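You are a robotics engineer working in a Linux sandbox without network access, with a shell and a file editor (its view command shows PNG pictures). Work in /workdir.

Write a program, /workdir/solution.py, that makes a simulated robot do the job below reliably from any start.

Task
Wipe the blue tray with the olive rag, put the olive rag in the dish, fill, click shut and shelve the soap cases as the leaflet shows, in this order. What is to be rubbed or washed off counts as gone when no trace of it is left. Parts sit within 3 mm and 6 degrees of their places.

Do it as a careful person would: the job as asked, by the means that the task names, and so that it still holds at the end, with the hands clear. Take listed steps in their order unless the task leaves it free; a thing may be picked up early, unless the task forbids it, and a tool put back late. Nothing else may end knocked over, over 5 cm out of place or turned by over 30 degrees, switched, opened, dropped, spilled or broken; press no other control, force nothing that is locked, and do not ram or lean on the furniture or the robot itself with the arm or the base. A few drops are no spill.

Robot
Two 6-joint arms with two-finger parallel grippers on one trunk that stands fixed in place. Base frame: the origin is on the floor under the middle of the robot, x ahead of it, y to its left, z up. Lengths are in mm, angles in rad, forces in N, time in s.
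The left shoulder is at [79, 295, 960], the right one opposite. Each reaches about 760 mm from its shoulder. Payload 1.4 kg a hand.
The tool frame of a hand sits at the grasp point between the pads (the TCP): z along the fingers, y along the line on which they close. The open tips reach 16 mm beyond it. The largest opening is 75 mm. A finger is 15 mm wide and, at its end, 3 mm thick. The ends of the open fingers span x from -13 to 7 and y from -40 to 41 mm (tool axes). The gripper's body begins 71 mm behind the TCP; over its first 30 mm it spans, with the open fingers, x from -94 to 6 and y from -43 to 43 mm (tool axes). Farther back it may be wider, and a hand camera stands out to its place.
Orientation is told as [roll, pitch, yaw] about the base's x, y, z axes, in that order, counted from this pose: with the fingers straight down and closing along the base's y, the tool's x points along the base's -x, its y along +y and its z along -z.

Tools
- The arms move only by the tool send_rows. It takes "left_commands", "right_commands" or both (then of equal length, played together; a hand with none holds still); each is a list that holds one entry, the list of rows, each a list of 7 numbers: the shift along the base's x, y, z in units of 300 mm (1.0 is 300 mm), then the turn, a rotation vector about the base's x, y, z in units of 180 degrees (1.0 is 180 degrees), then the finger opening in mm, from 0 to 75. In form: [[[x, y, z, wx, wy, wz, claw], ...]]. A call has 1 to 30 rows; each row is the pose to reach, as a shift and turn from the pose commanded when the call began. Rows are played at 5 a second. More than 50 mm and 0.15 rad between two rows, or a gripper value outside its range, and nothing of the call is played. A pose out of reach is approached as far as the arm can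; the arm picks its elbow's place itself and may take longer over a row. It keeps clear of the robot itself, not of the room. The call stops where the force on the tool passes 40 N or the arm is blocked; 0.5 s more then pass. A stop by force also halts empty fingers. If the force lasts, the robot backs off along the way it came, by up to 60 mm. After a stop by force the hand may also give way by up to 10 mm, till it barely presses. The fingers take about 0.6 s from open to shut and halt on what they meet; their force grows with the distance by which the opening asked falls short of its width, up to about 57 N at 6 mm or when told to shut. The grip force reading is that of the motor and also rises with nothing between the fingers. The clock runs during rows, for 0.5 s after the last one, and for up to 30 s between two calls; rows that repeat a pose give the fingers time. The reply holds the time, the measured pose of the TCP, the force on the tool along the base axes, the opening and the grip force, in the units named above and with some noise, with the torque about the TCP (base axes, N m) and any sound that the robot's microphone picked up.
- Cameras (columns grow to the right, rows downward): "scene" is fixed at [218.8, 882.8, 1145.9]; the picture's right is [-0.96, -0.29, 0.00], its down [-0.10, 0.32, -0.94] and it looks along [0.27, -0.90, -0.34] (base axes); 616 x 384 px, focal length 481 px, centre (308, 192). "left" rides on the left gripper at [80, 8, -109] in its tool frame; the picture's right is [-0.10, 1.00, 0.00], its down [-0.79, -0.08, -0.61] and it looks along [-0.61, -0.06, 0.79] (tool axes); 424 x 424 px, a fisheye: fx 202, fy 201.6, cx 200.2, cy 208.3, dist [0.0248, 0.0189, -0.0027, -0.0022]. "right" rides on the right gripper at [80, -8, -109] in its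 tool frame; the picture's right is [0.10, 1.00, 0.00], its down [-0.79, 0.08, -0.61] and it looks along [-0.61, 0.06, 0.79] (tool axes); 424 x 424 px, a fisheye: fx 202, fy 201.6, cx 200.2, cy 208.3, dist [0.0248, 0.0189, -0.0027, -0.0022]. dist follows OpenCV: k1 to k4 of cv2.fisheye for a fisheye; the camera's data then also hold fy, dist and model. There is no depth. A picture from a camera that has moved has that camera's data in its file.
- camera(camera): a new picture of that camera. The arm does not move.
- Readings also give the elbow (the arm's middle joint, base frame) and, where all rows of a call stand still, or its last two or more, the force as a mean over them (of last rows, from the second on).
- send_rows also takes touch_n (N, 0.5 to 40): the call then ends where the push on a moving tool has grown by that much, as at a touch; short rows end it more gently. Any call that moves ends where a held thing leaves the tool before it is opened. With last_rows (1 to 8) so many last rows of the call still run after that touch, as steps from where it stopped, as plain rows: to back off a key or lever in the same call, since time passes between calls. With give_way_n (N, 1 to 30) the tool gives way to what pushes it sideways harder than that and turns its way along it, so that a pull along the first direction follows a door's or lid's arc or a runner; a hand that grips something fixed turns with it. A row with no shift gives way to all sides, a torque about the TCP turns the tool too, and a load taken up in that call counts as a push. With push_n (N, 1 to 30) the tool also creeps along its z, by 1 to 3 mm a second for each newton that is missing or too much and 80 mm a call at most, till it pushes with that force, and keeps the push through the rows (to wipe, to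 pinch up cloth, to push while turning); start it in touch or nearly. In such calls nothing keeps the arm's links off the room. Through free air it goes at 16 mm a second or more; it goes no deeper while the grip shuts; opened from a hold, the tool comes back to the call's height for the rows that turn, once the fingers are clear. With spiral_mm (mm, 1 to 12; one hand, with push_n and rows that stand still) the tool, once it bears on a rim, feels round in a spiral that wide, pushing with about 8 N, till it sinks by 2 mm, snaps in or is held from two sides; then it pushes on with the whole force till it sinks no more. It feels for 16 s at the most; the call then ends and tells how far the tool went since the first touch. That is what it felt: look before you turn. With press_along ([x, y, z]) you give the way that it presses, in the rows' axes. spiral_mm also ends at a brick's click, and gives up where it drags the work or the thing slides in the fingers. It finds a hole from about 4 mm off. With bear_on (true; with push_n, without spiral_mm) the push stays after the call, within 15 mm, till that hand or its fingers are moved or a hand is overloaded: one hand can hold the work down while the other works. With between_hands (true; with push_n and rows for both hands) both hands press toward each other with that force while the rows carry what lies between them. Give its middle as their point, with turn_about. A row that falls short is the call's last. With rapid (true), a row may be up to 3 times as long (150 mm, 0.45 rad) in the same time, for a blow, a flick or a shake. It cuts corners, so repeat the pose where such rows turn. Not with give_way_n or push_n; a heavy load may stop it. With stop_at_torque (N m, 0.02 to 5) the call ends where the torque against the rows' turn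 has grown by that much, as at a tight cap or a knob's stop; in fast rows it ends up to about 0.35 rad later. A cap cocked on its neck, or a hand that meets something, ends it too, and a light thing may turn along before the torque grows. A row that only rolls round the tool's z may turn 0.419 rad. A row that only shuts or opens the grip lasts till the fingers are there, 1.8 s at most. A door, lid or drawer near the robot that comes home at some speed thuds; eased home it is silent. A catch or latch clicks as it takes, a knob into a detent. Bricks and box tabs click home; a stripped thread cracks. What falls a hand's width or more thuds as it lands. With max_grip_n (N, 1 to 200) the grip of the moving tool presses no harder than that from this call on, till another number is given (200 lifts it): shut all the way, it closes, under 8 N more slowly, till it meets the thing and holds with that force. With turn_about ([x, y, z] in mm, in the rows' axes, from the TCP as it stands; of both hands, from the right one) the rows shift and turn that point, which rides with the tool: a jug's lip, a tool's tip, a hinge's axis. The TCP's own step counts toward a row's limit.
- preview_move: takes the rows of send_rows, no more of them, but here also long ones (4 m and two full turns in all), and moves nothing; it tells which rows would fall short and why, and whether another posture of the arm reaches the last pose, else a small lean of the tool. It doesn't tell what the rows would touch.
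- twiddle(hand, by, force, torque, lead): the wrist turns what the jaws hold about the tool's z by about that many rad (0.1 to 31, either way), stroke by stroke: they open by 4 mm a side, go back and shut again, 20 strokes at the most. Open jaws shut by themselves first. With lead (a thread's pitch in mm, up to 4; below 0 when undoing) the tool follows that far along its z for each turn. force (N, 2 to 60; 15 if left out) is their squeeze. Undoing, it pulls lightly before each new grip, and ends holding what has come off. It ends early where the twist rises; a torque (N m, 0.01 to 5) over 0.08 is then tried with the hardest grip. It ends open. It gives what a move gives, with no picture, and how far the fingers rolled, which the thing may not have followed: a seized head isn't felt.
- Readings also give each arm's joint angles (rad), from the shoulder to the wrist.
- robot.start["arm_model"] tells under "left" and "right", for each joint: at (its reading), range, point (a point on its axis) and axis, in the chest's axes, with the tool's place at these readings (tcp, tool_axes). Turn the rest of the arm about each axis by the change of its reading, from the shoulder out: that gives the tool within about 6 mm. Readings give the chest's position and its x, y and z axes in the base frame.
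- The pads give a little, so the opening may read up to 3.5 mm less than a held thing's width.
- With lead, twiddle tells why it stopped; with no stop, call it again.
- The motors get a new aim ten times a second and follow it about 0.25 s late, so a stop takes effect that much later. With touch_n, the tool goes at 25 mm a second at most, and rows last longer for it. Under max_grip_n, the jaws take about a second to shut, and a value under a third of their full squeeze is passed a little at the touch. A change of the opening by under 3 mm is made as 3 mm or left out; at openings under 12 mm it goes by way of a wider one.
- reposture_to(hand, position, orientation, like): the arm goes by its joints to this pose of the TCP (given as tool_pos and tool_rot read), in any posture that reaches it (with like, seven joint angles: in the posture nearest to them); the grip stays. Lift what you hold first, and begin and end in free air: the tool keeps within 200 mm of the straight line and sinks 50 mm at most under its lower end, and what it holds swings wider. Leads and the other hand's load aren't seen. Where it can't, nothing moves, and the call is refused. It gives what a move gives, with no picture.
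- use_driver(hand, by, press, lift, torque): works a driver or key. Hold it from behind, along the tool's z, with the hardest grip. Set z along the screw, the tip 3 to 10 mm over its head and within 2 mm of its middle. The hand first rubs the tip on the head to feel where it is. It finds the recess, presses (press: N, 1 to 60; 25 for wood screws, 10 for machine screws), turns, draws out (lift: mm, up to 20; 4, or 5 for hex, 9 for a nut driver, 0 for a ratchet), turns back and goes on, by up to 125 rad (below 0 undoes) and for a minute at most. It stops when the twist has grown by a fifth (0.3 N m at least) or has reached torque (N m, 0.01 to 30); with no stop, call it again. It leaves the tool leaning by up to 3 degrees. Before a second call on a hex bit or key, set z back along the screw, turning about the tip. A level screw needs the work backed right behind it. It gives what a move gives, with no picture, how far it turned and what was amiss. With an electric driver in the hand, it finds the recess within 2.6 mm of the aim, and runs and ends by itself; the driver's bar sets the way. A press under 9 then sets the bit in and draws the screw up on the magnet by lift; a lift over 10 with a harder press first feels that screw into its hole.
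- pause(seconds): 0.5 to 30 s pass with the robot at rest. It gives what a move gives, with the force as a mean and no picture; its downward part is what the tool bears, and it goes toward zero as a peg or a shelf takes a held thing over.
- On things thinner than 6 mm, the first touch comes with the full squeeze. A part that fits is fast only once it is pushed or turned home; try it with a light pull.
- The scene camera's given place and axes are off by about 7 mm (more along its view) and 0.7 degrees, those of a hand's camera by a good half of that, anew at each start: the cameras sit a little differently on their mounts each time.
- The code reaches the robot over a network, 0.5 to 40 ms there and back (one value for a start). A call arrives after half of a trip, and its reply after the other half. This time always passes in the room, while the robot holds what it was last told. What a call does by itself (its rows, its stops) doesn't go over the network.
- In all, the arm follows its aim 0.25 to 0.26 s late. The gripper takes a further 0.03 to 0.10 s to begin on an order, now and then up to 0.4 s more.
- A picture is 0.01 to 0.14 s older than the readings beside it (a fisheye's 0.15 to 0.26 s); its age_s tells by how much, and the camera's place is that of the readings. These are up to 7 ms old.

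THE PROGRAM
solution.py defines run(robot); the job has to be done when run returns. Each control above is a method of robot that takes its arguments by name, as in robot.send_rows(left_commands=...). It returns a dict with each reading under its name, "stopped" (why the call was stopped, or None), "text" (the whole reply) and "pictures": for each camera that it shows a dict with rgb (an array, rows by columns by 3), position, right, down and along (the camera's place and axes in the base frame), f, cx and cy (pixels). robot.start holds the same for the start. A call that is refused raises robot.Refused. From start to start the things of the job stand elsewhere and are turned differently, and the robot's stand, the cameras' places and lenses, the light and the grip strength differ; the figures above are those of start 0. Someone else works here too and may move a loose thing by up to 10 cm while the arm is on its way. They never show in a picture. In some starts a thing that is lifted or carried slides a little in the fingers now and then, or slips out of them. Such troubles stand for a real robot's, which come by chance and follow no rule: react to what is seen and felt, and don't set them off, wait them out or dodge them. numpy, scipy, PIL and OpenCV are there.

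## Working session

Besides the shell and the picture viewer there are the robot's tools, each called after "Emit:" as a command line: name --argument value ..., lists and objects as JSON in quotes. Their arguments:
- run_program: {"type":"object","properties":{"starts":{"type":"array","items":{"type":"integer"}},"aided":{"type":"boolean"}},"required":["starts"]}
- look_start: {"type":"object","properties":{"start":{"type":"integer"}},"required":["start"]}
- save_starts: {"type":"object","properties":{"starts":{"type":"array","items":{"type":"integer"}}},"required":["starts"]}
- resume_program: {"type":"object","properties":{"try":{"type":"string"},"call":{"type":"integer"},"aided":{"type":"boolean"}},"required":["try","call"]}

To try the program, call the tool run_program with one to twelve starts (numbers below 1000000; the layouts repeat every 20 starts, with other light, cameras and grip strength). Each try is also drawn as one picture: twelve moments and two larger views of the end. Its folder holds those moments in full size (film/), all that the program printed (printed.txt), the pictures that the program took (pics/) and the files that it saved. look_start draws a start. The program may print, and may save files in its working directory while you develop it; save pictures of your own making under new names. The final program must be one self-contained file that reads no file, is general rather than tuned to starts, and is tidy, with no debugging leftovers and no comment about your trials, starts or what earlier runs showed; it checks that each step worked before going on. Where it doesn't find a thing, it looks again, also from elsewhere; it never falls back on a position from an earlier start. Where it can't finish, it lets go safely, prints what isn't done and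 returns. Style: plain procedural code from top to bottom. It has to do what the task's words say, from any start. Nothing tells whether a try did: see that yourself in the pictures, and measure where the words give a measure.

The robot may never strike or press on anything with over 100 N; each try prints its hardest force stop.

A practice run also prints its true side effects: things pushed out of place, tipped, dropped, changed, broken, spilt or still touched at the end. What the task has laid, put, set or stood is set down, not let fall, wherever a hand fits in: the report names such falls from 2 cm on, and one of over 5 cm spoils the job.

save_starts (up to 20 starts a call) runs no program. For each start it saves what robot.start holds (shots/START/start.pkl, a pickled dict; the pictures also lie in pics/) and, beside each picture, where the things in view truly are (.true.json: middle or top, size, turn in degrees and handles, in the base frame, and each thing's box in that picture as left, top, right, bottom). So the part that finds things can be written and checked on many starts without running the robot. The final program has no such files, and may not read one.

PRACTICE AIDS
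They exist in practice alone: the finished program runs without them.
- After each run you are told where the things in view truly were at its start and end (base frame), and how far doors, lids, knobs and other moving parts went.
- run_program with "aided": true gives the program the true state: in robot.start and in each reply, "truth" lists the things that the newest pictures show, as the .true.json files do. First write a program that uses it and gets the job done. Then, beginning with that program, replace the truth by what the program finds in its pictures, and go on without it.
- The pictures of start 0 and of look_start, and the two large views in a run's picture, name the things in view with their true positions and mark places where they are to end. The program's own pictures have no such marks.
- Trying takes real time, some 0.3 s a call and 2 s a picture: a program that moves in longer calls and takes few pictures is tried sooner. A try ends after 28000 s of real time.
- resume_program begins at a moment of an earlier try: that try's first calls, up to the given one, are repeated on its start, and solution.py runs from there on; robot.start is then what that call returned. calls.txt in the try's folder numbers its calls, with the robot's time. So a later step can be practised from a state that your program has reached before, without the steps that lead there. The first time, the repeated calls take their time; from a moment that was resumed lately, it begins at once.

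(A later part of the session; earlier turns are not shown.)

View /workdir/view/s.png

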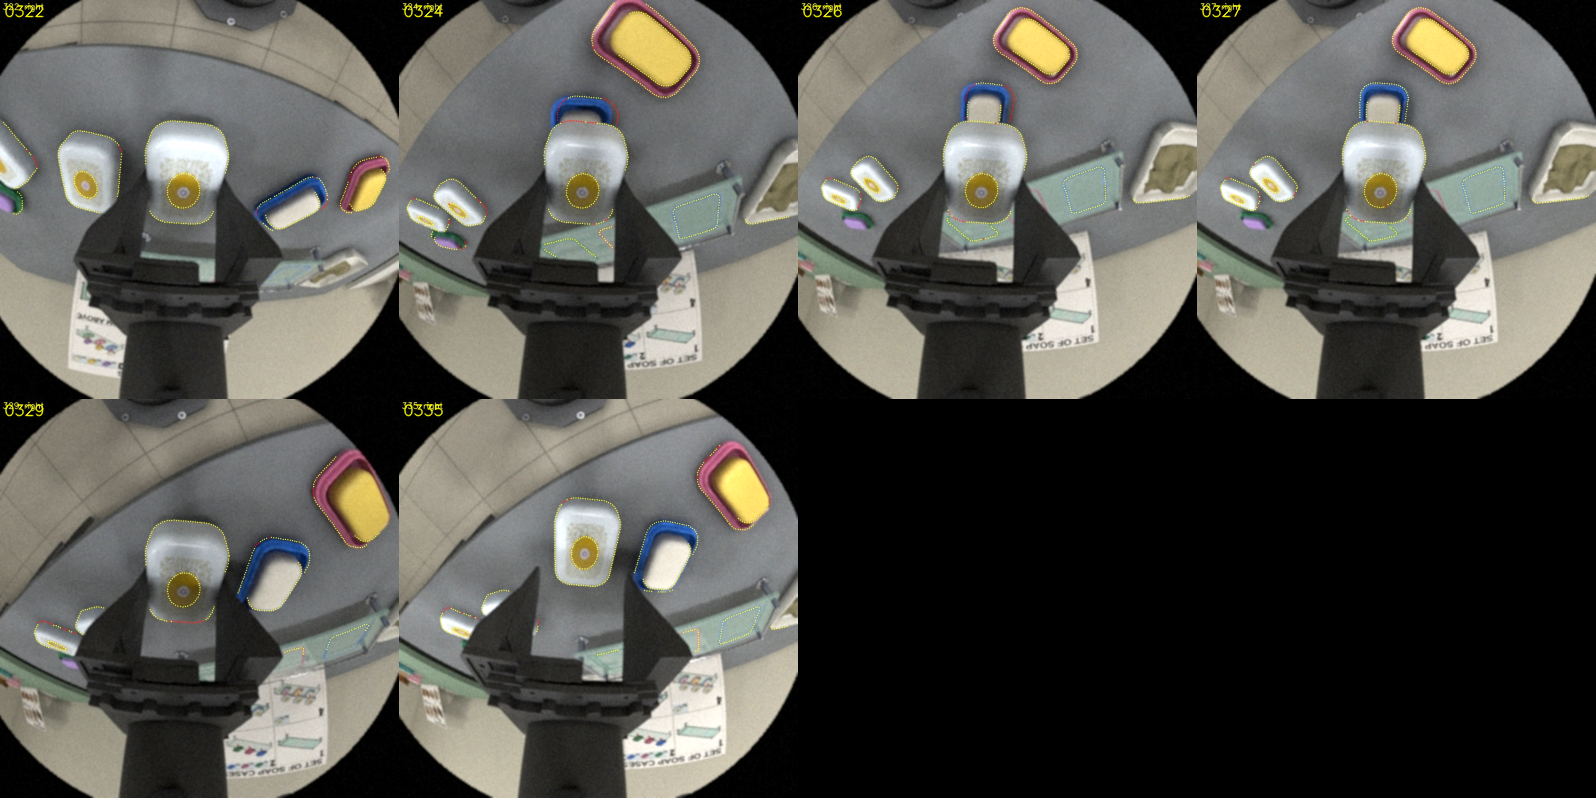

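```bash
cd /workdir; wc -l src/*.py dev/*; cat src/a_base.py src/b_arm.py
```

```text
      105 src/a_base.py
      229 src/b_arm.py
      493 src/c_see.py
      240 src/d_plan.py
      164 src/e_handle.py
      327 src/f_job.py
        7 src/x_dirt.py
       80 dev/ba.py
    87037 dev/ba0.pkl
    94512 dev/ba1.pkl
       56 dev/ba2.py
       23 dev/bias.py
       29 dev/dig.py
        8 dev/ed.py
       44 dev/err.py
      625 dev/errdata.pkl
       33 dev/explib.py
        2 dev/fing.pkl
       48 dev/fing.py
       12 dev/floors.py
       23 dev/fric.py
       28 dev/geo.py
      100 dev/hook.py
   163071 dev/keep.pkl
       32 dev/kin.py
        2 dev/mk.sh
        4 dev/o1
        4 dev/o2
        9 dev/ov.py
        9 dev/pics.py
        4 dev/ps.pkl
       45 dev/replay.py
       10 dev/rows.py
       34 dev/rp.py
       35 dev/shapefit.py
       12 dev/sheet.py
       10 dev/shelf1.py
       50 dev/shelf2.py
       23 dev/stiff.py
        3 dev/t.sh
       16 dev/t1.py
       31 dev/t2.py
       20 dev/t3.py
       11 dev/t4.py
       13 dev/t5.py
       12 dev/t6.py
       35 dev/t7.py
        5 dev/util.py
       49 dev/vis.py
       13 dev/x1.py
       33 dev/x2.py
       52 dev/x3.py
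   347872 total
"""Wipe the blue tray, put the rag in the dish, then fill, click shut and shelve the soap cases.

Poses are 4 x 4 matrices (mm, base frame). A thing's frame lies in the middle of its
underside, with x along its length. One Kalman filter, fed with the outlines that the hand
cameras see, keeps the poses of all things and the errors of both arms' readings.
"""
from types import SimpleNamespace

import cv2
import numpy as np
from scipy.spatial.transform import Rotation

TABLE = 740.0
SIDE = {"left": 1, "right": -1}
DEG = np.pi / 180

job = SimpleNamespace(robot=None, arms={}, things={}, cov=None, wiped=False, rag=None)


class Trouble(Exception):
    """A step that could not be done."""


# ---------------------------------------------------------------- geometry

def pose(shift=(0, 0, 0), turn=(0, 0, 0)):
    matrix = np.eye(4)
    matrix[:3, :3] = cv2.Rodrigues(np.array(turn, float))[0]
    matrix[:3, 3] = shift
    return matrix


def from_twist(twist):
    return pose(twist[:3], twist[3:])


def inverse(matrix):
    return np.linalg.inv(matrix)


def difference(goal, start):
    """Shift and turn from start to goal, along the base axes."""
    turn = Rotation.from_matrix(goal[:3, :3] @ start[:3, :3].T).as_rotvec()
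    return np.r_[goal[:3, 3] - start[:3, 3], turn]


def displaced(start, change):
    """The pose that differs from start by this shift and turn along the base axes."""
    result = pose(turn=change[3:]) @ start
    result[:3, 3] = start[:3, 3] + change[:3]
    return result


def adjoint(matrix):
    result = np.kron(np.eye(2), matrix[:3, :3])
    result[:3, 3:] = np.cross(matrix[:3, 3], matrix[:3, :3], axis=0)
    return result


def carry(matrix, points):
    return np.asarray(points, float) @ matrix[:3, :3].T + matrix[:3, 3]


def raised(matrix, height):
    return pose((0, 0, height)) @ matrix


def flat(x, y, yaw, z=TABLE):
    return pose((x, y, z), (0, 0, yaw))


def yaw_of(matrix):
    return np.arctan2(matrix[1, 0], matrix[0, 0])


def tilt_of(matrix):
    return np.arccos(np.clip(matrix[2, 2], -1, 1))


def half_turn(angle):
    """The angle, modulo half a turn, that is nearest to zero."""
    return (angle + np.pi / 2) % np.pi - np.pi / 2


def turned_toward(place, yaw):
    """Of the two ways round in which a thing fills a place, the one nearer to this heading."""
    return place if np.cos(yaw_of(place) - yaw) > 0 else place @ pose(turn=(0, 0, np.pi))


def heading_of(tool):
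    return np.arctan2(-tool[0, 1], tool[1, 1])


def between(start, goal, share):
    """A tool pose on the way from start to goal; the hand never turns round by its back."""
    swing = np.r_[0, 0, 0, 0, 0, heading_of(goal) - heading_of(start)]
    rest = difference(displaced(goal, -swing), start)
    return displaced(displaced(start, share * rest), share * swing)


def tool_pose(position, heading, tilt=0.0):
    """Fingers down, then tilted so that they point forward along the heading."""
    return pose(position, (0, 0, heading)) @ pose(turn=(0, np.pi - tilt, 0))


# ---------------------------------------------------------------- arms

JOINTS = [0, 1, 3, 4, 5, 6]
MID_ANGLES = np.array([0.3, 0.8, 1.2, 0.8, 1.57, 0.0])
# Errors of an arm's readings: joint zeros, joint scales, its seat, and a local remainder.
LOCAL_SPREAD = np.array([1.0, 1.0, 1.0, 0.004, 0.004, 0.004])
ARM_SPREAD = np.r_[np.array([0.9, 1.5, 1.8, 2.5, 1.3, 1.9]) * DEG, [0.015] * 6,
                   [3.0] * 3, [0.012] * 3, LOCAL_SPREAD]
JOINT_DRAG = np.array([0.0035, 0.010, 0.008, 0.006, 0.0065, 0.005])
JOINT_STIFFNESS = 1000 * np.array([80, 80, 80, 10, 10, 10])
# The wrist's place in the tool frame, and the links in the arm's plane as up + forward * 1j.
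WRIST = np.array([-44.0, 0, -166.3, 1])
SHOULDER_LINK, UPPER_ARM, FOREARM, WRIST_LINK = 40.9 + 20j, 264.0, 245.0 - 60j, 74.0
TURN_ARM = np.array([1, 1, 1, 200, 200, 200])


def chain(arm, angles):
    """Tool pose at these joint angles, and each joint's twist about the base origin."""
    link, twists = arm.chest, []
    for point, axis, angle in zip(arm.points, arm.axes, angles - arm.rest):
        direction = link[:3, :3] @ axis
        twists.append(np.r_[np.cross(carry(link, point), direction), direction])
        step = pose(turn=axis * angle)
        step[:3, 3] = point - step[:3, :3] @ point
        link = link @ step
    return link @ arm.tool, np.array(twists).T


def jacobian(arm, angles):
    tool, twists = chain(arm, angles)
    return tool, adjoint(pose(-tool[:3, 3])) @ twists


def solve_angles(arm, goals):
    """Joint angles for a tool pose, or for a stack of them; too far a pose stretches the elbow."""
    goals = inverse(arm.shoulder) @ goals
    wrist = goals[..., :3, :] @ WRIST
    heading = np.arctan2(wrist[..., 1], wrist[..., 0])
    level = (goals[..., 0, :3] + 1j * goals[..., 1, :3]) * np.exp(-1j * heading[..., None])
    pitch = np.arctan2(level[..., 2].real, goals[..., 2, 2]) % (2 * np.pi)
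    sway = -np.arcsin(np.clip(level[..., 2].imag, -1, 1))
    roll = np.arctan2(level[..., 0].imag, level[..., 1].imag)
    link = (wrist[..., 2] + 1j * np.hypot(wrist[..., 0], wrist[..., 1])
            - SHOULDER_LINK - WRIST_LINK * np.exp(1j * pitch))
    bend = np.arccos(np.clip((abs(link) ** 2 - UPPER_ARM ** 2 - abs(FOREARM) ** 2)
                             / (2 * UPPER_ARM * abs(FOREARM)), -1, 1))
    lift = np.angle(link / (UPPER_ARM + abs(FOREARM) * np.exp(1j * bend)))
    elbow = bend - np.angle(FOREARM)
    return np.stack([-arm.side * heading, lift, elbow, pitch - lift - elbow,
                     np.pi / 2 - arm.side * sway, -arm.side * roll], axis=-1)


def leeway(hand, goals):
    """How far (rad) the arm stays from being stretched out or at a joint's end at these poses."""
    arm = job.arms[hand]
    angles = solve_angles(arm, goals)
    ends = np.minimum(angles - arm.limits[0], arm.limits[1] - angles).min(axis=-1)
    return np.minimum(ends - 0.1, (angles[..., 2] - 0.55) / 2)


def correction(arm, angles):
    """What takes a read tool pose to the true one, and the twists that its errors cause."""
    error, offset = arm.error, angles - MID_ANGLES
    bent, twists = chain(arm, angles + error[:6] + error[6:12] * offset)
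    seat = arm.shoulder @ from_twist(error[12:18]) @ inverse(arm.shoulder)
    fix = seat @ bent @ from_twist(error[18:]) @ inverse(chain(arm, angles)[0])
    return fix, np.hstack([twists, twists * offset, adjoint(arm.shoulder), adjoint(bent)])


def tool_now(hand):
    arm = job.arms[hand]
    return correction(arm, arm.angles)[0] @ arm.read


def as_read(arm, goal):
    """The reading at which the tool truly is at the goal."""
    read = goal
    for _ in range(3):
        read = inverse(correction(arm, solve_angles(arm, read))[0]) @ goal
    return read


def take_readings(reply):
    for hand, arm in job.arms.items():
        read = pose(reply[hand + "_tool_pos"]) @ pose(turn=(0, np.pi, 0))
        read[:3, :3] = Rotation.from_euler("xyz", reply[hand + "_tool_rot"]).as_matrix() @ read[:3, :3]
        if arm.read is not None:
            fade_local_error(arm, np.linalg.norm(difference(read, arm.read) * TURN_ARM))
        arm.read = read
        arm.angles = np.array(reply[hand + "_joint angles"])[JOINTS]
        arm.gap = reply[hand + "_finger_gap"]
        arm.force = np.array(reply[hand + "_contact_force"])
    return reply


def fade_local_error(arm, travel):
    """The local remainder of an arm's error is forgotten as the arm moves on."""
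    keep, rows = np.exp(-travel / 300), arm.rows[18:]
    arm.error[18:] *= keep
    job.cov[rows] *= keep
    job.cov[:, rows] *= keep
    job.cov[rows, rows] += (1 - keep ** 2) * LOCAL_SPREAD ** 2


def set_up_arms(start):
    chest = pose(start["chest position"])
    chest[:3, :3] = np.array(start["chest axes"]).T
    for number, hand in enumerate(SIDE):
        model = start["arm_model"][hand]
        tool = pose(model["tcp"])
        tool[:3, :3] = Rotation.from_matrix(np.array(model["tool_axes"]).T).as_matrix()
        axes, points = np.array(model["axis"])[JOINTS], np.array(model["point"])[JOINTS]
        job.arms[hand] = SimpleNamespace(
            chest=chest, tool=tool, points=points, axes=axes / np.linalg.norm(axes, axis=1)[:, None],
            rest=np.array(model["at"])[JOINTS], limits=np.array(model["range"])[JOINTS].T,
            shoulder=chest @ pose(points[0]), side=SIDE[hand], error=np.zeros(24), rows=24 * number + np.arange(24),
            read=None, mount=np.eye(4), gain=None, heard="")
    take_readings(start)
    for arm in job.arms.values():
        arm.command, arm.opening = arm.read, min(arm.gap, 75.0)
        at_work = correction(arm, MID_ANGLES)[1]
        tip = (adjoint(pose(-chain(arm, MID_ANGLES)[0][:3, 3])) @ at_work)[:3]
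        information = np.diag(ARM_SPREAD ** -2.0) + tip.T @ tip / 6 ** 2
        job.cov[np.ix_(arm.rows, arm.rows)] = np.linalg.inv(information)


def take_up_slack(hand):
    """Command the pose at which the arm is read, so that its command is known again."""
    arm = job.arms[hand]
    turn = Rotation.from_matrix((arm.read @ pose(turn=(0, np.pi, 0)))[:3, :3]).as_euler("xyz")
    arm.command = arm.read
    try:
        take_readings(job.robot.reposture_to(hand=hand, position=arm.read[:3, 3].tolist(),
                                             orientation=turn.tolist(), like=np.insert(arm.angles, 2, 0).tolist()))
    except job.robot.Refused:
        pass


def play(hand, commands, opening=None, **options):
    """Send commanded poses as rows, in as many calls as it takes; tells whether all were played."""
    arm = job.arms[hand]
    if opening is not None:
        arm.opening = float(np.clip(opening, 0, 75))
    poses, last = [], arm.command
    for command in commands:
        change = difference(command, last)
        count = int(max(np.linalg.norm(change[:3]) / 48, np.linalg.norm(change[3:]) / 0.14)) + 1
        poses += [displaced(last, change * (step + 1) / count) for step in range(count)]
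        last = command
    for first in range(0, len(poses), 20):
        batch = poses[first:first + 20]
        rows = [[*(difference(command, arm.command) / ([300] * 3 + [np.pi] * 3)).tolist(), arm.opening]
                for command in batch]
        reply = take_readings(job.robot.send_rows(**{hand + "_commands": [rows]}, **options))
        arm.command = batch[-1]
        arm.heard = reply["text"].partition("heard:")[2].partition("\n")[0]
        if reply["stopped"] or "out of reach" in reply["text"]:
            take_up_slack(hand)
        if reply["stopped"]:
            return False
    return True


def move(hand, goal, opening=None, step=35.0):
    """Go straight to a true tool pose, leading each joint by the drag of its friction."""
    arm = job.arms[hand]
    goal = as_read(arm, goal)
    change = difference(goal, arm.read)
    count = int(max(np.linalg.norm(change[:3]), 300 * np.linalg.norm(change[3:])) / step) + 2
    commands, angles = [], solve_angles(arm, arm.read)
    for share in np.sin(np.linspace(0, np.pi / 2, count + 1)[1:]) ** 1.5:
        read = between(arm.read, goal, share)
        before, angles = angles, solve_angles(arm, read)
        lead = JOINT_DRAG * np.tanh((angles - before) * count / 0.006)
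        commands.append(displaced(read, jacobian(arm, angles)[1] @ lead))
    return play(hand, commands + commands[-1:], opening)


def settle(hand, goal, tolerance=0.8, upright=1.5, tries=8):
    """Work the joints through their friction till the tool is at a true pose."""
    arm = job.arms[hand]
    read = as_read(arm, goal)
    weights = np.array([1, 1, tolerance / upright, 45, 45, 45]) / tolerance
    boost = np.zeros(6)
    for _ in range(tries):
        miss = difference(read, arm.read) * weights
        if np.linalg.norm(miss) < 1.3:
            return True
        slopes = jacobian(arm, arm.angles)[1]
        wanted = fewest_joints(slopes * weights[:, None], miss)
        boost = np.where(boost * wanted > 0, boost, 0)
        before = arm.read
        command = displaced(before, slopes @ (wanted + JOINT_DRAG * np.sign(wanted) + boost))
        play(hand, [command] * 2)
        moved = np.linalg.lstsq(slopes * TURN_ARM[:, None], difference(arm.read, before) * TURN_ARM)[0]
        boost += np.sign(wanted) * 0.3 * JOINT_DRAG * (moved * np.sign(wanted) < 0.4 * np.abs(wanted))
    return np.linalg.norm(difference(read, arm.read) * weights) < 1.3


def fewest_joints(slopes, miss):
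    """Joint steps that make up for a miss; joints whose slip would do more harm stay put."""
    slip = (np.linalg.norm(slopes, axis=0) * 0.2 * JOINT_DRAG) ** 2
    best = (np.inf, None)
    for pattern in range(1, 64):
        used = (pattern >> np.arange(6)) & 1 > 0
        steps = np.zeros(6)
        steps[used] = np.linalg.lstsq(slopes[:, used], miss)[0]
        cost = np.sum((slopes @ steps - miss) ** 2) + slip[used].sum() + np.sum((steps / 0.04) ** 2)
        if cost < best[0]:
            best = (cost, steps)
    return best[1]


def pushing(arm, read, point, newtons):
    """The command at which the soft joints, held at this reading, push a point of the tool straight down."""
    angles, force = solve_angles(arm, read), np.array([0, 0, -newtons])
    tool, twists = chain(arm, angles)
    give = twists.T @ np.r_[force, np.cross(carry(tool, point), force)] / JOINT_STIFFNESS
    return read @ inverse(tool) @ chain(arm, angles + give)[0]


def set_fingers(hand, opening, **options):
    """Work the fingers with the arm slack, so that their jolt doesn't shift it."""
    arm = job.arms[hand]
    play(hand, [arm.read] * 2)
    play(hand, [arm.command] * 2, opening, **options)
    return arm.gap
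```

```bash
cd /workdir; cat src/c_see.py
```

```text
# ---------------------------------------------------------------- shapes

def ring(half_length, half_width, radius, z):
    arc = np.linspace(0, np.pi / 2, 7)
    corner = np.c_[half_length - radius * (1 - np.cos(arc)), half_width - radius * (1 - np.sin(arc)),
                   np.full(7, z)]
    return np.vstack([corner, corner[::-1] * [-1, 1, 1], corner * [-1, -1, 1], corner[::-1] * [1, -1, 1]])


def solid(half_length, half_width, radius, profile):
    """Corners of a rounded box; its profile lists (inset, height)."""
    return np.vstack([ring(half_length - inset, half_width - inset, max(radius - inset, 1), z)
                      for inset, z in profile])


def fillet(width, height, z):
    return [(width * (1 - np.cos(a)), z - height * (1 - np.sin(a))) for a in np.linspace(0, np.pi / 2, 5)]


def part(points, colour, noise=0.3):
    return SimpleNamespace(points=points, colour=colour, noise=noise)


SOAP_FOR = {"blue": "white", "pink": "yellow", "green": "purple"}
SHELF_TOP = 35.3
SHELF_PLACE = {"blue": 105.2, "pink": 0.0, "green": -105.2}
TRAY_FLOOR, TRAY_RIM, LID_SEAT = 2.6, 16.0, 10.0
WIDTH = {"tray": 56, "soap": 38, "lid": 56, "case": 56}
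TRAY = solid(44.0, 28.1, 17.1, fillet(4.6, -5.8, 0) + [(0, 8.3), (3.7, 15.4)])
SOAP = solid(32.1, 19.2, 13.6, fillet(4.1, -6.3, 0) + fillet(4.1, 6.3, 20.4))
LID = solid(44.0, 28.1, 17.2, [(0, 0)] + fillet(5.9, 6.7, 23.6))
EMBLEM = np.array([(18.1 * np.cos(a), 11.9 * np.sin(a), 23.4) for a in np.arange(32) * np.pi / 16])
DISH = solid(100, 85, 30, [(4, 0), (0, 28)])
SHELF_PLATE = solid(60, 170, 2, [(0, SHELF_TOP - 6), (0, SHELF_TOP)])
# Edges of the two open fingers as the left camera sees them (tool frame); the right is their mirror.
FINGERS = (np.array([[9.9, -59.8, -64.8], [10.8, -59.1, -56.3], [9.3, -43.5, -14.3], [8.2, -39.4, 13.5],
                     [6.4, -37.7, 15.9], [-3.9, -37.5, 15.3], [-18.6, -37.4, -2.2], [-43.5, -37.5, -39.4]]),
           np.array([[-37.8, 37.6, -34.2], [-16.7, 37.5, 0.4], [-3.6, 37.4, 15.1], [6.4, 37.7, 15.9],
                     [9.1, 39.2, 12.0], [9.6, 43.6, -15.0], [10.2, 52.8, -38.5], [10.9, 57.8, -52.7],
                     [9.5, 59.0, -66.3]]))
CONTRAST = {"blue": (-1, 0, 1), "pink": (1, -1, 0), "green": (-1, 1, 0),
            "yellow": (0.5, 0.5, -1), "purple": (0.3, -1, 0.7)}
# Ranges of hue (degrees), saturation and value, where the table's grey has the value 100.
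COLOURS = {"blue": (200, 240, 0.3, 1, 50, 400), "pink": (318, 358, 0.3, 1, 60, 400),
           "green": (120, 165, 0.36, 1, 40, 400), "yellow": (32, 58, 0.4, 1, 112, 400),
           "purple": (255, 300, 0.17, 1, 70, 400), "white": (0, 360, 0, 0.22, 148, 400),
           "olive": (35, 80, 0.24, 1, 25, 112)}
# Spreads of a thing's pose, in its own frame: what it may do between pictures, and after a mishap.
RESTING = np.array([0.25, 0.25, 0.01, 0.0002, 0.0002, 0.002])
HELD = np.array([0.4, 0.1, 0.4, 0.002, 0.008, 0.002])
NUDGED = np.array([5, 5, 0.01, 0.0002, 0.0002, 0.12])
SLIPPED = np.array([5, 0.7, 5, 0.03, 0.12, 0.03])
TUMBLED = np.array([6, 6, 6, 0.15, 0.15, 0.15])


def set_up_things():
    shapes = {"shelf": ("shelf", None, SHELF_PLATE, [
        part(ring(46.9, 32.5, 10.8, SHELF_TOP) + [0, y, 0], colour)
        for colour, y in SHELF_PLACE.items()]),
        "dish": ("dish", "white", DISH, [part(DISH, "white", noise=1.5)])}
    for number, (colour, soap) in enumerate(SOAP_FOR.items()):
        shapes[colour + " tray"] = ("tray", colour, TRAY, [part(TRAY, colour)])
        shapes[soap + " soap"] = ("soap", soap, SOAP, [part(SOAP, soap)])
        shapes[f"lid {number + 1}"] = ("lid", "yellow", LID, [part(EMBLEM, "yellow", noise=0.5), part(LID, "white")])
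    for number, (name, (kind, colour, hull, parts)) in enumerate(shapes.items()):
        job.things[name] = SimpleNamespace(name=name, kind=kind, colour=colour, hull=hull, parts=parts,
                                           pose=None, hand=None, lost=True, rows=48 + 6 * number + np.arange(6))
    job.cov = np.eye(48 + 6 * len(shapes))


def where(thing):
    return tool_now(thing.hand) @ thing.pose if thing.hand else thing.pose


def is_laid(thing):
    """Whether this is a soap that lies in a tray."""
    return thing.kind == "soap" and not thing.hand and thing.pose[2, 3] > TABLE + 1


def assume(thing, place, spread, hand=None):
    """Start a thing's estimate afresh, on the table or (with hand) in that tool's frame."""
    thing.pose, thing.hand = place, hand
    job.cov[thing.rows] = job.cov[:, thing.rows] = 0
    loosen(thing, spread)


def loosen(thing, spread):
    job.cov[thing.rows, thing.rows] += np.square(spread)


def known_things(but=()):
    left_out = [thing.name for thing in but]
    return [thing for thing in job.things.values() if thing.pose is not None and thing.name not in left_out]


# ---------------------------------------------------------------- pictures

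def project(view, points):
    """Pixels of points given in the frame of a fisheye camera."""
    radius = np.hypot(points[..., 0], points[..., 1]) + 1e-9
    angle = np.arctan2(radius, points[..., 2])
    scale = angle * np.polyval([*view.lens["dist"][::-1], 1], angle ** 2) / radius
    return (points[..., :2] * scale[..., None] * [view.lens["f"], view.lens["fy"]]
            + [view.lens["cx"], view.lens["cy"]])


def camera_now(view):
    arm = job.arms[view.hand]
    return correction(arm, view.angles)[0] @ view.read @ arm.mount


def take_view(hand, picture=None):
    """A picture in colours relative to the table's, with what the gripper leaves free of it."""
    arm = job.arms[hand]
    if picture is None:
        picture = job.robot.camera(camera=hand)["pictures"][hand]
    read = pose(picture["position"])
    read[:3, :3] = Rotation.from_matrix(np.c_[picture["right"], picture["down"], picture["along"]]).as_matrix()
    view = SimpleNamespace(hand=hand, lens=picture, read=read, angles=arm.angles, gap=arm.gap,
                           in_tool=inverse(arm.read) @ read, rgb=np.float32(picture["rgb"]))
    rows, columns = np.indices(view.rgb.shape[:2])
    view.free = np.uint8((np.hypot(columns - picture["cx"], rows - picture["cy"]) < 218)
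                         & ((rows < 275) | (np.abs(columns - picture["cx"]) > 140)))
    view.free[[0, -1]] = view.free[:, [0, -1]] = 0
    for finger in finger_edges(view):
        pixels = project(view, carry(inverse(view.in_tool @ arm.mount), finger))
        pixels = np.vstack([pixels, pixels[[-1, 0]] * [1, 0] + [0, 300]])
        cv2.fillPoly(view.free, [np.int32(np.round(pixels))], 0)
    if arm.gain is None:
        top, valid = from_above(view, TABLE, (360, 700, -500, 500), 8)
        arm.gain = np.float32(100 / np.median(top[valid], axis=0))
    view.rgb *= arm.gain
    view.contrast = {colour: view.rgb @ np.float32(weights) for colour, weights in CONTRAST.items()}
    view.contrast["white"] = view.rgb
    view.rag = cv2.morphologyEx(np.uint8(has_colour(cv2.blur(view.rgb, (5, 5)), "olive")),
                                cv2.MORPH_OPEN, np.ones((7, 7))) > 0
    return view


def finger_edges(view):
    closed = (75 - view.gap) / 2
    return [(finger + [0, way * closed, 0]) * [1, SIDE[view.hand], 1] for finger, way in zip(FINGERS, (1, -1))]


def sample(image, pixels, method=cv2.INTER_LINEAR):
    pixels = np.float32(pixels)
    return cv2.remap(image, pixels[..., 0], pixels[..., 1], method, borderMode=cv2.BORDER_REPLICATE)


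def from_above(view, z, box, size):
    """The picture laid on a level plane: rows run along x, columns along y, size mm each."""
    x, y = np.mgrid[box[0]:box[1]:size, box[2]:box[3]:size]
    return laid_on(view, np.stack([x, y, np.full(x.shape, z)], axis=-1))


def laid_on(view, points):
    """Colours at a grid of points, and which of them the camera sees well."""
    camera = camera_now(view)
    pixels = project(view, carry(inverse(camera), points))
    steep = camera[2, 3] - points[..., 2] > 0.3 * np.linalg.norm(points - camera[:3, 3], axis=-1)
    return sample(view.rgb, pixels), (sample(view.free, pixels, cv2.INTER_NEAREST) > 0) & steep


def has_colour(rgb, colour):
    hsv = cv2.cvtColor(np.float32(rgb), cv2.COLOR_RGB2HSV)
    return np.all((hsv >= COLOURS[colour][::2]) & (hsv <= COLOURS[colour][1::2]), axis=-1)


def along_edges(view, starts, ends, spacing=2.5):
    """Evenly spread points on edges in the camera's frame, their pixels and the normals there."""
    lengths = np.linalg.norm(project(view, ends) - project(view, starts), axis=1) + 1e-9
    passed = np.r_[0, np.cumsum(lengths)]
    stops = np.arange(0.5, max(passed[-1] / spacing, 1)) * min(spacing, passed[-1])
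    edge = np.searchsorted(passed, stops) - 1
    points = starts[edge] + (ends - starts)[edge] * ((stops - passed[edge]) / lengths[edge])[:, None]
    pixels = project(view, points)
    tangents = project(view, points + 0.01 * (ends - starts)[edge]) - pixels
    normals = tangents[:, ::-1] * [1, -1] / (np.linalg.norm(tangents, axis=1)[:, None] + 1e-12)
    return points, pixels, normals


def silhouette(view, corners):
    """Outline of a convex body whose corners are given in the camera's frame."""
    middle = corners.mean(axis=0) / np.linalg.norm(corners.mean(axis=0))
    across = np.cross([0, 1, 0.01], middle)
    plane = corners @ np.c_[across, np.cross(middle, across)] / np.maximum(corners @ middle, 1)[:, None]
    hull = cv2.convexHull(np.float32(1000 * plane), returnPoints=False)[:, 0]
    return along_edges(view, corners[hull], corners[np.roll(hull, -1)])


def edge_response(image, pixels, normals, reach, line=False):
    """How strongly the image falls off, peaks (a line) or changes colour, at half-pixel steps along normals."""
    offsets = np.arange(-reach - 3, reach + 3.1, 0.5)
    spots = pixels[:, None] + normals[:, None] * offsets[:, None]
    aside = (normals[:, ::-1] * [1, -1])[:, None]
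    values = sum(sample(image, spots + way * aside, cv2.INTER_CUBIC) for way in (-1, 0, 1)) / 3
    values = (values[:, :-2] + values[:, 1:-1] + values[:, 2:]) / 3
    if line:
        return values[:, 5:-5] - (values[:, :-10] + values[:, 10:]) / 2
    fall = values[:, 4:-6] - values[:, 6:-4]
    return fall if fall.ndim == 2 else np.sqrt(np.mean(fall ** 2, axis=2))


def nearest_edges(response, expected, width):
    """Offsets (pixels) and strengths of the response's peaks near the expected offsets."""
    offsets = (np.arange(response.shape[1]) - response.shape[1] // 2)[1:-1] / 2
    left, middle, right = response[:, :-2], response[:, 1:-1], response[:, 2:]
    nearness = np.exp(-0.5 * ((offsets - np.reshape(expected, (-1, 1))) / width) ** 2)
    peaks = np.where((middle >= left) & (middle >= right), middle, 0)
    best = np.arange(len(response)), np.argmax(peaks * nearness, axis=1)
    bend = np.minimum(left[best] - 2 * middle[best] + right[best], -1e-6)
    return offsets[best[1]] + np.clip(0.25 * (left[best] - right[best]) / bend, -0.3, 0.3), peaks[best]


def best_shift(response, normals, reach):
    """Offsets along the normals for the shift of a whole outline that meets the most edges."""
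    shifts = np.mgrid[-reach:reach + 0.1, -reach:reach + 0.1].reshape(2, -1).T
    shifts = shifts[np.linalg.norm(shifts, axis=1) <= reach]
    steps = np.int32(np.round(2 * shifts @ normals.T)) + response.shape[1] // 2
    broad = cv2.dilate(np.float32(np.sqrt(np.clip(response, 0, 40))), np.ones((1, 3)))
    scores = broad[np.arange(len(normals)), steps].sum(axis=1)
    return normals @ shifts[np.argmax(scores * (1 - 0.15 * np.sum(shifts ** 2, axis=1) / reach ** 2))]


def misfit(view, points, targets, normals):
    """Distances of points (camera frame) from their edges, and how a twist changes them."""
    pixels = project(view, points)
    slopes = np.stack([np.sum((project(view, points + 0.01 * axis) - pixels) * normals, axis=1) / 0.01
                       for axis in np.eye(3)], axis=1)
    return np.sum((pixels - targets) * normals, axis=1), np.hstack([slopes, np.cross(points, slopes)])


def find_mount(views):
    """How a hand camera sits on its mount, from where it sees the fingers."""
    arm, twist = job.arms[views[0].hand], np.zeros(6)
    prior = np.diag(np.array([3.5] * 3 + [0.005] * 3) ** -2.0)
    for reach in (14, 10, 6, 3, 2, 2, 2):
        information, pull = prior.copy(), prior @ twist
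        for view in views:
            edges = [carry(inverse(view.in_tool @ from_twist(twist)), finger) for finger in finger_edges(view)]
            points, pixels, normals = along_edges(view, np.vstack([edge[:-1] for edge in edges]),
                                                  np.vstack([edge[1:] for edge in edges]))
            normals *= SIDE[view.hand]
            darkness = -np.minimum(view.rgb.max(axis=2), 110 if reach > 2 else 255)
            response = edge_response(darkness, pixels, normals, reach + 1)
            expected = best_shift(response, normals, reach) if reach == 14 else 0
            offsets, strengths = nearest_edges(response, expected, max(reach / 3, 1.5))
            slopes = -misfit(view, points, pixels, normals)[1]
            weights = (strengths > 5) / (1 + (offsets / (0.3 * reach)) ** 2) / (0.3 * reach) ** 2
            information += slopes.T @ (slopes * weights[:, None])
            pull -= slopes.T @ (weights * offsets)
        twist -= np.linalg.solve(information, pull)
    arm.mount = from_twist(twist)


# ---------------------------------------------------------------- filter

def relative_motion(view, things):
    """For each thing its pose in the camera's frame, and the twist there per error of the state."""
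    to_camera = inverse(camera_now(view))
    tools, slopes = {}, {}
    for hand, arm in job.arms.items():
        fix, twists = correction(arm, arm.angles)
        tools[hand] = fix @ arm.read
        slopes[hand] = np.zeros((6, len(job.cov)))
        slopes[hand][:, arm.rows] = adjoint(to_camera) @ twists
    result = {}
    for thing in things:
        seen = to_camera @ (tools[thing.hand] @ thing.pose if thing.hand else thing.pose)
        motion = slopes[thing.hand] - slopes[view.hand] if thing.hand else -slopes[view.hand]
        motion[:, thing.rows] = adjoint(seen)
        result[thing.name] = seen, motion
    return result


def measure(view, things, search):
    """Edges near the expected outlines of these things, as far as nearer things leave them free."""
    placed = relative_motion(view, known_things())
    middles = {thing.name: carry(placed[thing.name][0], thing.hull.mean(axis=0)) for thing in known_things()}
    levels = {thing.name: round((where(thing)[2, 3] - TABLE) / 4) + 6 * (thing.kind == "shelf")
              for thing in known_things()}
    free, found = view.free.copy(), []
    for name in sorted(placed, key=lambda name: (-levels[name], np.linalg.norm(middles[name]))):
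        thing, (seen, motion), distance = job.things[name], placed[name], np.linalg.norm(middles[name])
        if middles[name][2] < 0.2 * distance or not 175 * (thing.kind == "dish") < distance < 520:
            continue
        squeeze = [1, min(1, (job.arms[thing.hand].gap + 0.7) / WIDTH[thing.kind]) if thing.hand else 1, 1]
        lowest = 20 if thing.kind == "dish" else 8 if is_laid(thing) else -1
        for piece in thing.parts if name in [each.name for each in things] else []:
            clear = cv2.erode(free if piece.colour == "yellow" else free & ~view.rag, np.ones((5, 5)))
            points, pixels, normals = silhouette(view, carry(seen, piece.points * squeeze))
            cv2.fillPoly(free, [np.int32(np.round(pixels))], 0)
            own = carry(inverse(seen), points)
            usable = (sample(clear, pixels[None], cv2.INTER_NEAREST)[0] > 0) & (own[:, 2] > lowest)
            if thing.kind == "shelf":
                over_rail = abs(inverse(seen)[1, 3]) > 150
                usable &= -points @ seen[:3, 2] > (0.6 if over_rail else 0.3) * np.linalg.norm(points, axis=1)
            if usable.sum() < 8:
                continue
            points, pixels, normals, own = points[usable], pixels[usable], normals[usable], own[usable]
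            reach, expected = 2, 0
            if search:
                slopes = misfit(view, points, pixels, normals)[1] @ motion
                reach = int(np.clip(3 * np.sqrt(np.sum(slopes @ job.cov * slopes, axis=1).mean()), 4, 18))
            response = edge_response(view.contrast[piece.colour], pixels, normals, reach + 2, thing.kind == "shelf")
            if search:
                expected = best_shift(response, normals, reach)
            offsets, strengths = nearest_edges(response, expected, 2.0 if search else 1.5)
            shaded = (own[:, 2] < 7) & (not thing.hand)
            noise = np.hypot(0.33, piece.noise * view.lens["f"] / distance) * (1 + 0.7 * shaded)
            found.append(SimpleNamespace(thing=thing, own=own, targets=pixels + offsets[:, None] * normals,
                                         normals=normals, noise=noise,
                                         sharp=strengths > (5 if piece.colour == "white" else 3)))
        cv2.fillPoly(free, [np.int32(np.round(silhouette(view, carry(seen, thing.hull))[1]))], 0)
    return found


def snapshot():
    return ({hand: arm.error.copy() for hand, arm in job.arms.items()},
            {thing.name: thing.pose for thing in known_things()}, job.cov.copy())


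def restore(saved, change=None):
    """Put the state back to a snapshot, plus a change."""
    change = np.zeros(len(job.cov)) if change is None else change
    for hand, error in saved[0].items():
        job.arms[hand].error = error + change[job.arms[hand].rows]
    for name, place in saved[1].items():
        job.things[name].pose = place @ from_twist(change[job.things[name].rows])
    job.cov = saved[2].copy()


def fit(view, things):
    """Iterated Kalman update; gives for each thing in view the share of its outline that fits."""
    saved, change = snapshot(), np.zeros(len(job.cov))
    prior, shares = np.linalg.inv(job.cov), {}
    for slack in (6, 2, 1, 1):
        edges = measure(view, things, search=slack == 6)
        for _ in range(2):
            placed = relative_motion(view, things)
            information, pull, shares = prior.copy(), prior @ change, {}
            for edge in edges:
                seen, motion = placed[edge.thing.name]
                errors, slopes = misfit(view, carry(seen, edge.own), edge.targets, edge.normals)
                weights = edge.sharp / (1 + (errors / (1.5 * edge.noise * slack)) ** 2) ** (1 + (slack == 1))
                weights *= min(0.5, 25 / len(errors)) / (edge.noise ** 2 * slack)
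                information += motion.T @ (slopes.T @ (slopes * weights[:, None])) @ motion
                pull += motion.T @ (slopes.T @ (weights * errors))
                shares.setdefault(edge.thing.name, []).extend(edge.sharp & (np.abs(errors) < 2.2 * edge.noise))
            change -= np.linalg.solve(information, pull)
            restore(saved, change)
    covariance = np.linalg.inv(information)
    job.cov = (covariance + covariance.T) / 2
    return {name: np.mean(fits) for name, fits in shares.items() if len(fits) >= (80 if name == "shelf" else 16)}


# ---------------------------------------------------------------- finding things

SEARCH_BOX = (240, 900, -640, 640)
# For each kind: the height at which to seek its colour, and the least and most area (mm2).
BLOB = {"tray": (9, 2800, 8500), "soap": (13, 1500, 4800), "lid": (24, 300, 1150),
        "case": (34, 300, 1500), "dish": (16, 14000, 50000), "rag": (5, 2500, 45000)}


def blobs(view, colour, kind):
    """Patches of a colour on the table, as (x, y, yaw of the long side, outline), largest first."""
    height, least, most = BLOB[kind]
    top, valid = from_above(view, TABLE + height, SEARCH_BOX, 2)
    mask = cv2.morphologyEx(np.uint8(has_colour(top, colour) & valid), cv2.MORPH_CLOSE, np.ones((2, 2)))
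    mask = cv2.morphologyEx(mask, cv2.MORPH_OPEN, np.ones((3, 3)))
    result = []
    for contour in sorted(cv2.findContours(mask, cv2.RETR_EXTERNAL, cv2.CHAIN_APPROX_NONE)[0],
                          key=cv2.contourArea, reverse=True):
        outline = np.float32(2 * contour[:, 0, ::-1] + SEARCH_BOX[::2] - 2)
        if least < cv2.contourArea(cv2.convexHull(outline)) < most:
            (x, y), (length, width), angle = cv2.minAreaRect(outline)
            result.append((x, y, half_turn((angle + 90 * (width > length)) * DEG), outline))
    return result


def shelf_guesses(view):
    """The pose at which the shelf's three outlines best match lines of their colours."""
    box = (420, 800, -340, 340)
    top, valid = from_above(view, TABLE + SHELF_TOP, box, 2)
    lines = {}
    for colour in SHELF_PLACE:
        contrast = top @ np.float32(CONTRAST[colour])
        peak = cv2.morphologyEx(cv2.blur(contrast, (2, 2)), cv2.MORPH_TOPHAT, np.ones((7, 7)))
        lines[colour] = cv2.dilate(np.float32(np.clip(peak, 0, 14) * valid), np.ones((2, 2)))
    best = (0, None)
    for yaw in np.arange(-30, 31, 2) * DEG:
        score = 0
        for piece in job.things["shelf"].parts:
            kernel = np.zeros((121, 161), np.float32)
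            outline = carry(flat(0, 0, yaw), piece.points)[:, 1::-1] / 2 + [80, 60]
            cv2.polylines(kernel, [np.int32(np.round(outline))], True, 1)
            score = score + cv2.filter2D(lines[piece.colour], -1, kernel / kernel.sum(),
                                         borderType=cv2.BORDER_CONSTANT)
        row, column = np.unravel_index(np.argmax(score), score.shape)
        if score[row, column] > best[0]:
            best = (score[row, column], (box[0] + 2 * row - 2, box[2] + 2 * column - 2, yaw))
    return [best[1]] if best[0] > 18 else []


def stands_out(view, thing):
    """Whether a thing's colour fills its outline and ends there."""
    if thing.kind in ("shelf", "dish") or thing.hand:
        return True
    piece = thing.parts[0]
    mask = np.zeros_like(view.free)
    outline = silhouette(view, carry(inverse(camera_now(view)) @ thing.pose, piece.points))[1]
    cv2.fillPoly(mask, [np.int32(np.round(outline))], 1)
    around = cv2.dilate(mask, np.ones((11, 11))) > cv2.dilate(mask, np.ones((5, 5)))
    coloured, free = has_colour(view.rgb, piece.colour), view.free > 0
    return np.mean((coloured & free)[mask > 0]) > 0.3 and np.mean((coloured | ~free)[around]) < 0.3


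def resting_height(thing, x, y):
    """The height of what a thing at this place would stand on."""
    for other in known_things(but=[thing]):
        own = np.abs(carry(inverse(where(other)), (x, y, TABLE)))
        if other.kind == "shelf" and own[0] < 60 and own[1] < 165:
            return TABLE + SHELF_TOP
        if other.kind == "tray" and thing.kind == "soap" and own[0] < 16 and own[1] < 12:
            return TABLE + TRAY_FLOOR
    return TABLE


def guesses_for(view, thing, anyhow):
    """Poses and spreads from which to seek a thing's outline; with anyhow also tumbled ones."""
    if thing.hand:
        return [(thing.pose @ pose(turn=(0, pitch, 0)), SLIPPED) for pitch in (0, 0.25, -0.25, 0.5, -0.5)]
    spots = shelf_guesses(view) if thing.kind == "shelf" else blobs(view, thing.parts[0].colour, thing.kind)
    taken = [where(other)[:2, 3] for other in known_things(but=[thing]) if not other.lost and other.kind != "shelf"
             and not ({thing.kind, other.kind} == {"soap", "tray"} and job.wiped)]
    spots = [spot for spot in spots if all(np.linalg.norm(place - spot[:2]) > 30 for place in taken)]
    guesses = []
    if thing.pose is not None:
        spots.sort(key=lambda spot: np.linalg.norm(thing.pose[:2, 3] - spot[:2]))
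        guesses.append((thing.pose, NUDGED))
    for x, y, yaw, *_ in spots:
        z = TABLE if thing.kind in ("shelf", "dish") else resting_height(thing, x, y)
        guesses += [(flat(x, y, yaw + turn * DEG, z), NUDGED * [1.2, 1.2, 1, 1, 1, 1]) for turn in (0, 20, -20)]
    return guesses


def find(view, thing, least, anyhow):
    """Seek a pose at which more than this share of a thing's outline fits; None if there is none."""
    saved, was, best = snapshot(), thing.pose, None
    for guess, spread in guesses_for(view, thing, anyhow):
        assume(thing, guess, spread, thing.hand)
        share = fit(view, [thing]).get(thing.name, 0)
        if share > least and stands_out(view, thing):
            best, least = (thing.pose, spread), share
        restore(saved)
        thing.pose = was
        if best and least > 0.85:
            break
    return best


def update(view, anyhow=False):
    """Feed a picture to the filter, and seek in it the things that are not where expected."""
    for thing in known_things():
        loosen(thing, HELD if thing.hand else RESTING * (0.2 if thing.kind == "shelf" else 1))
    saved = snapshot()
    shares = fit(view, [thing for thing in known_things() if not thing.lost])
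    doubtful = [thing for thing in job.things.values()
                if thing.lost or shares.get(thing.name, 1) < (0.85 if thing.hand else 0.75)]
    if doubtful:
        restore(saved)
        fit(view, known_things(but=doubtful))
        fresh = []
        for thing in sorted(doubtful, key=lambda each: each.kind == "soap"):
            found = find(view, thing, max(0.68, shares.get(thing.name, 0) + 0.1), anyhow)
            thing.lost = not found and shares.get(thing.name, 0) < 0.4
            if found:
                fresh.append((thing, *found))
                assume(thing, *found, thing.hand)
        restore(saved)
        for thing, place, spread in fresh:
            assume(thing, place, spread, thing.hand)
        shares = fit(view, [thing for thing in known_things() if not thing.lost])
    view.shares = shares
    return view


def look(hand, anyhow=False):
    return update(take_view(hand), anyhow)


def sees(view, *things):
    return all(view.shares.get(thing.name, 0) >= 0.55 for thing in things)
```

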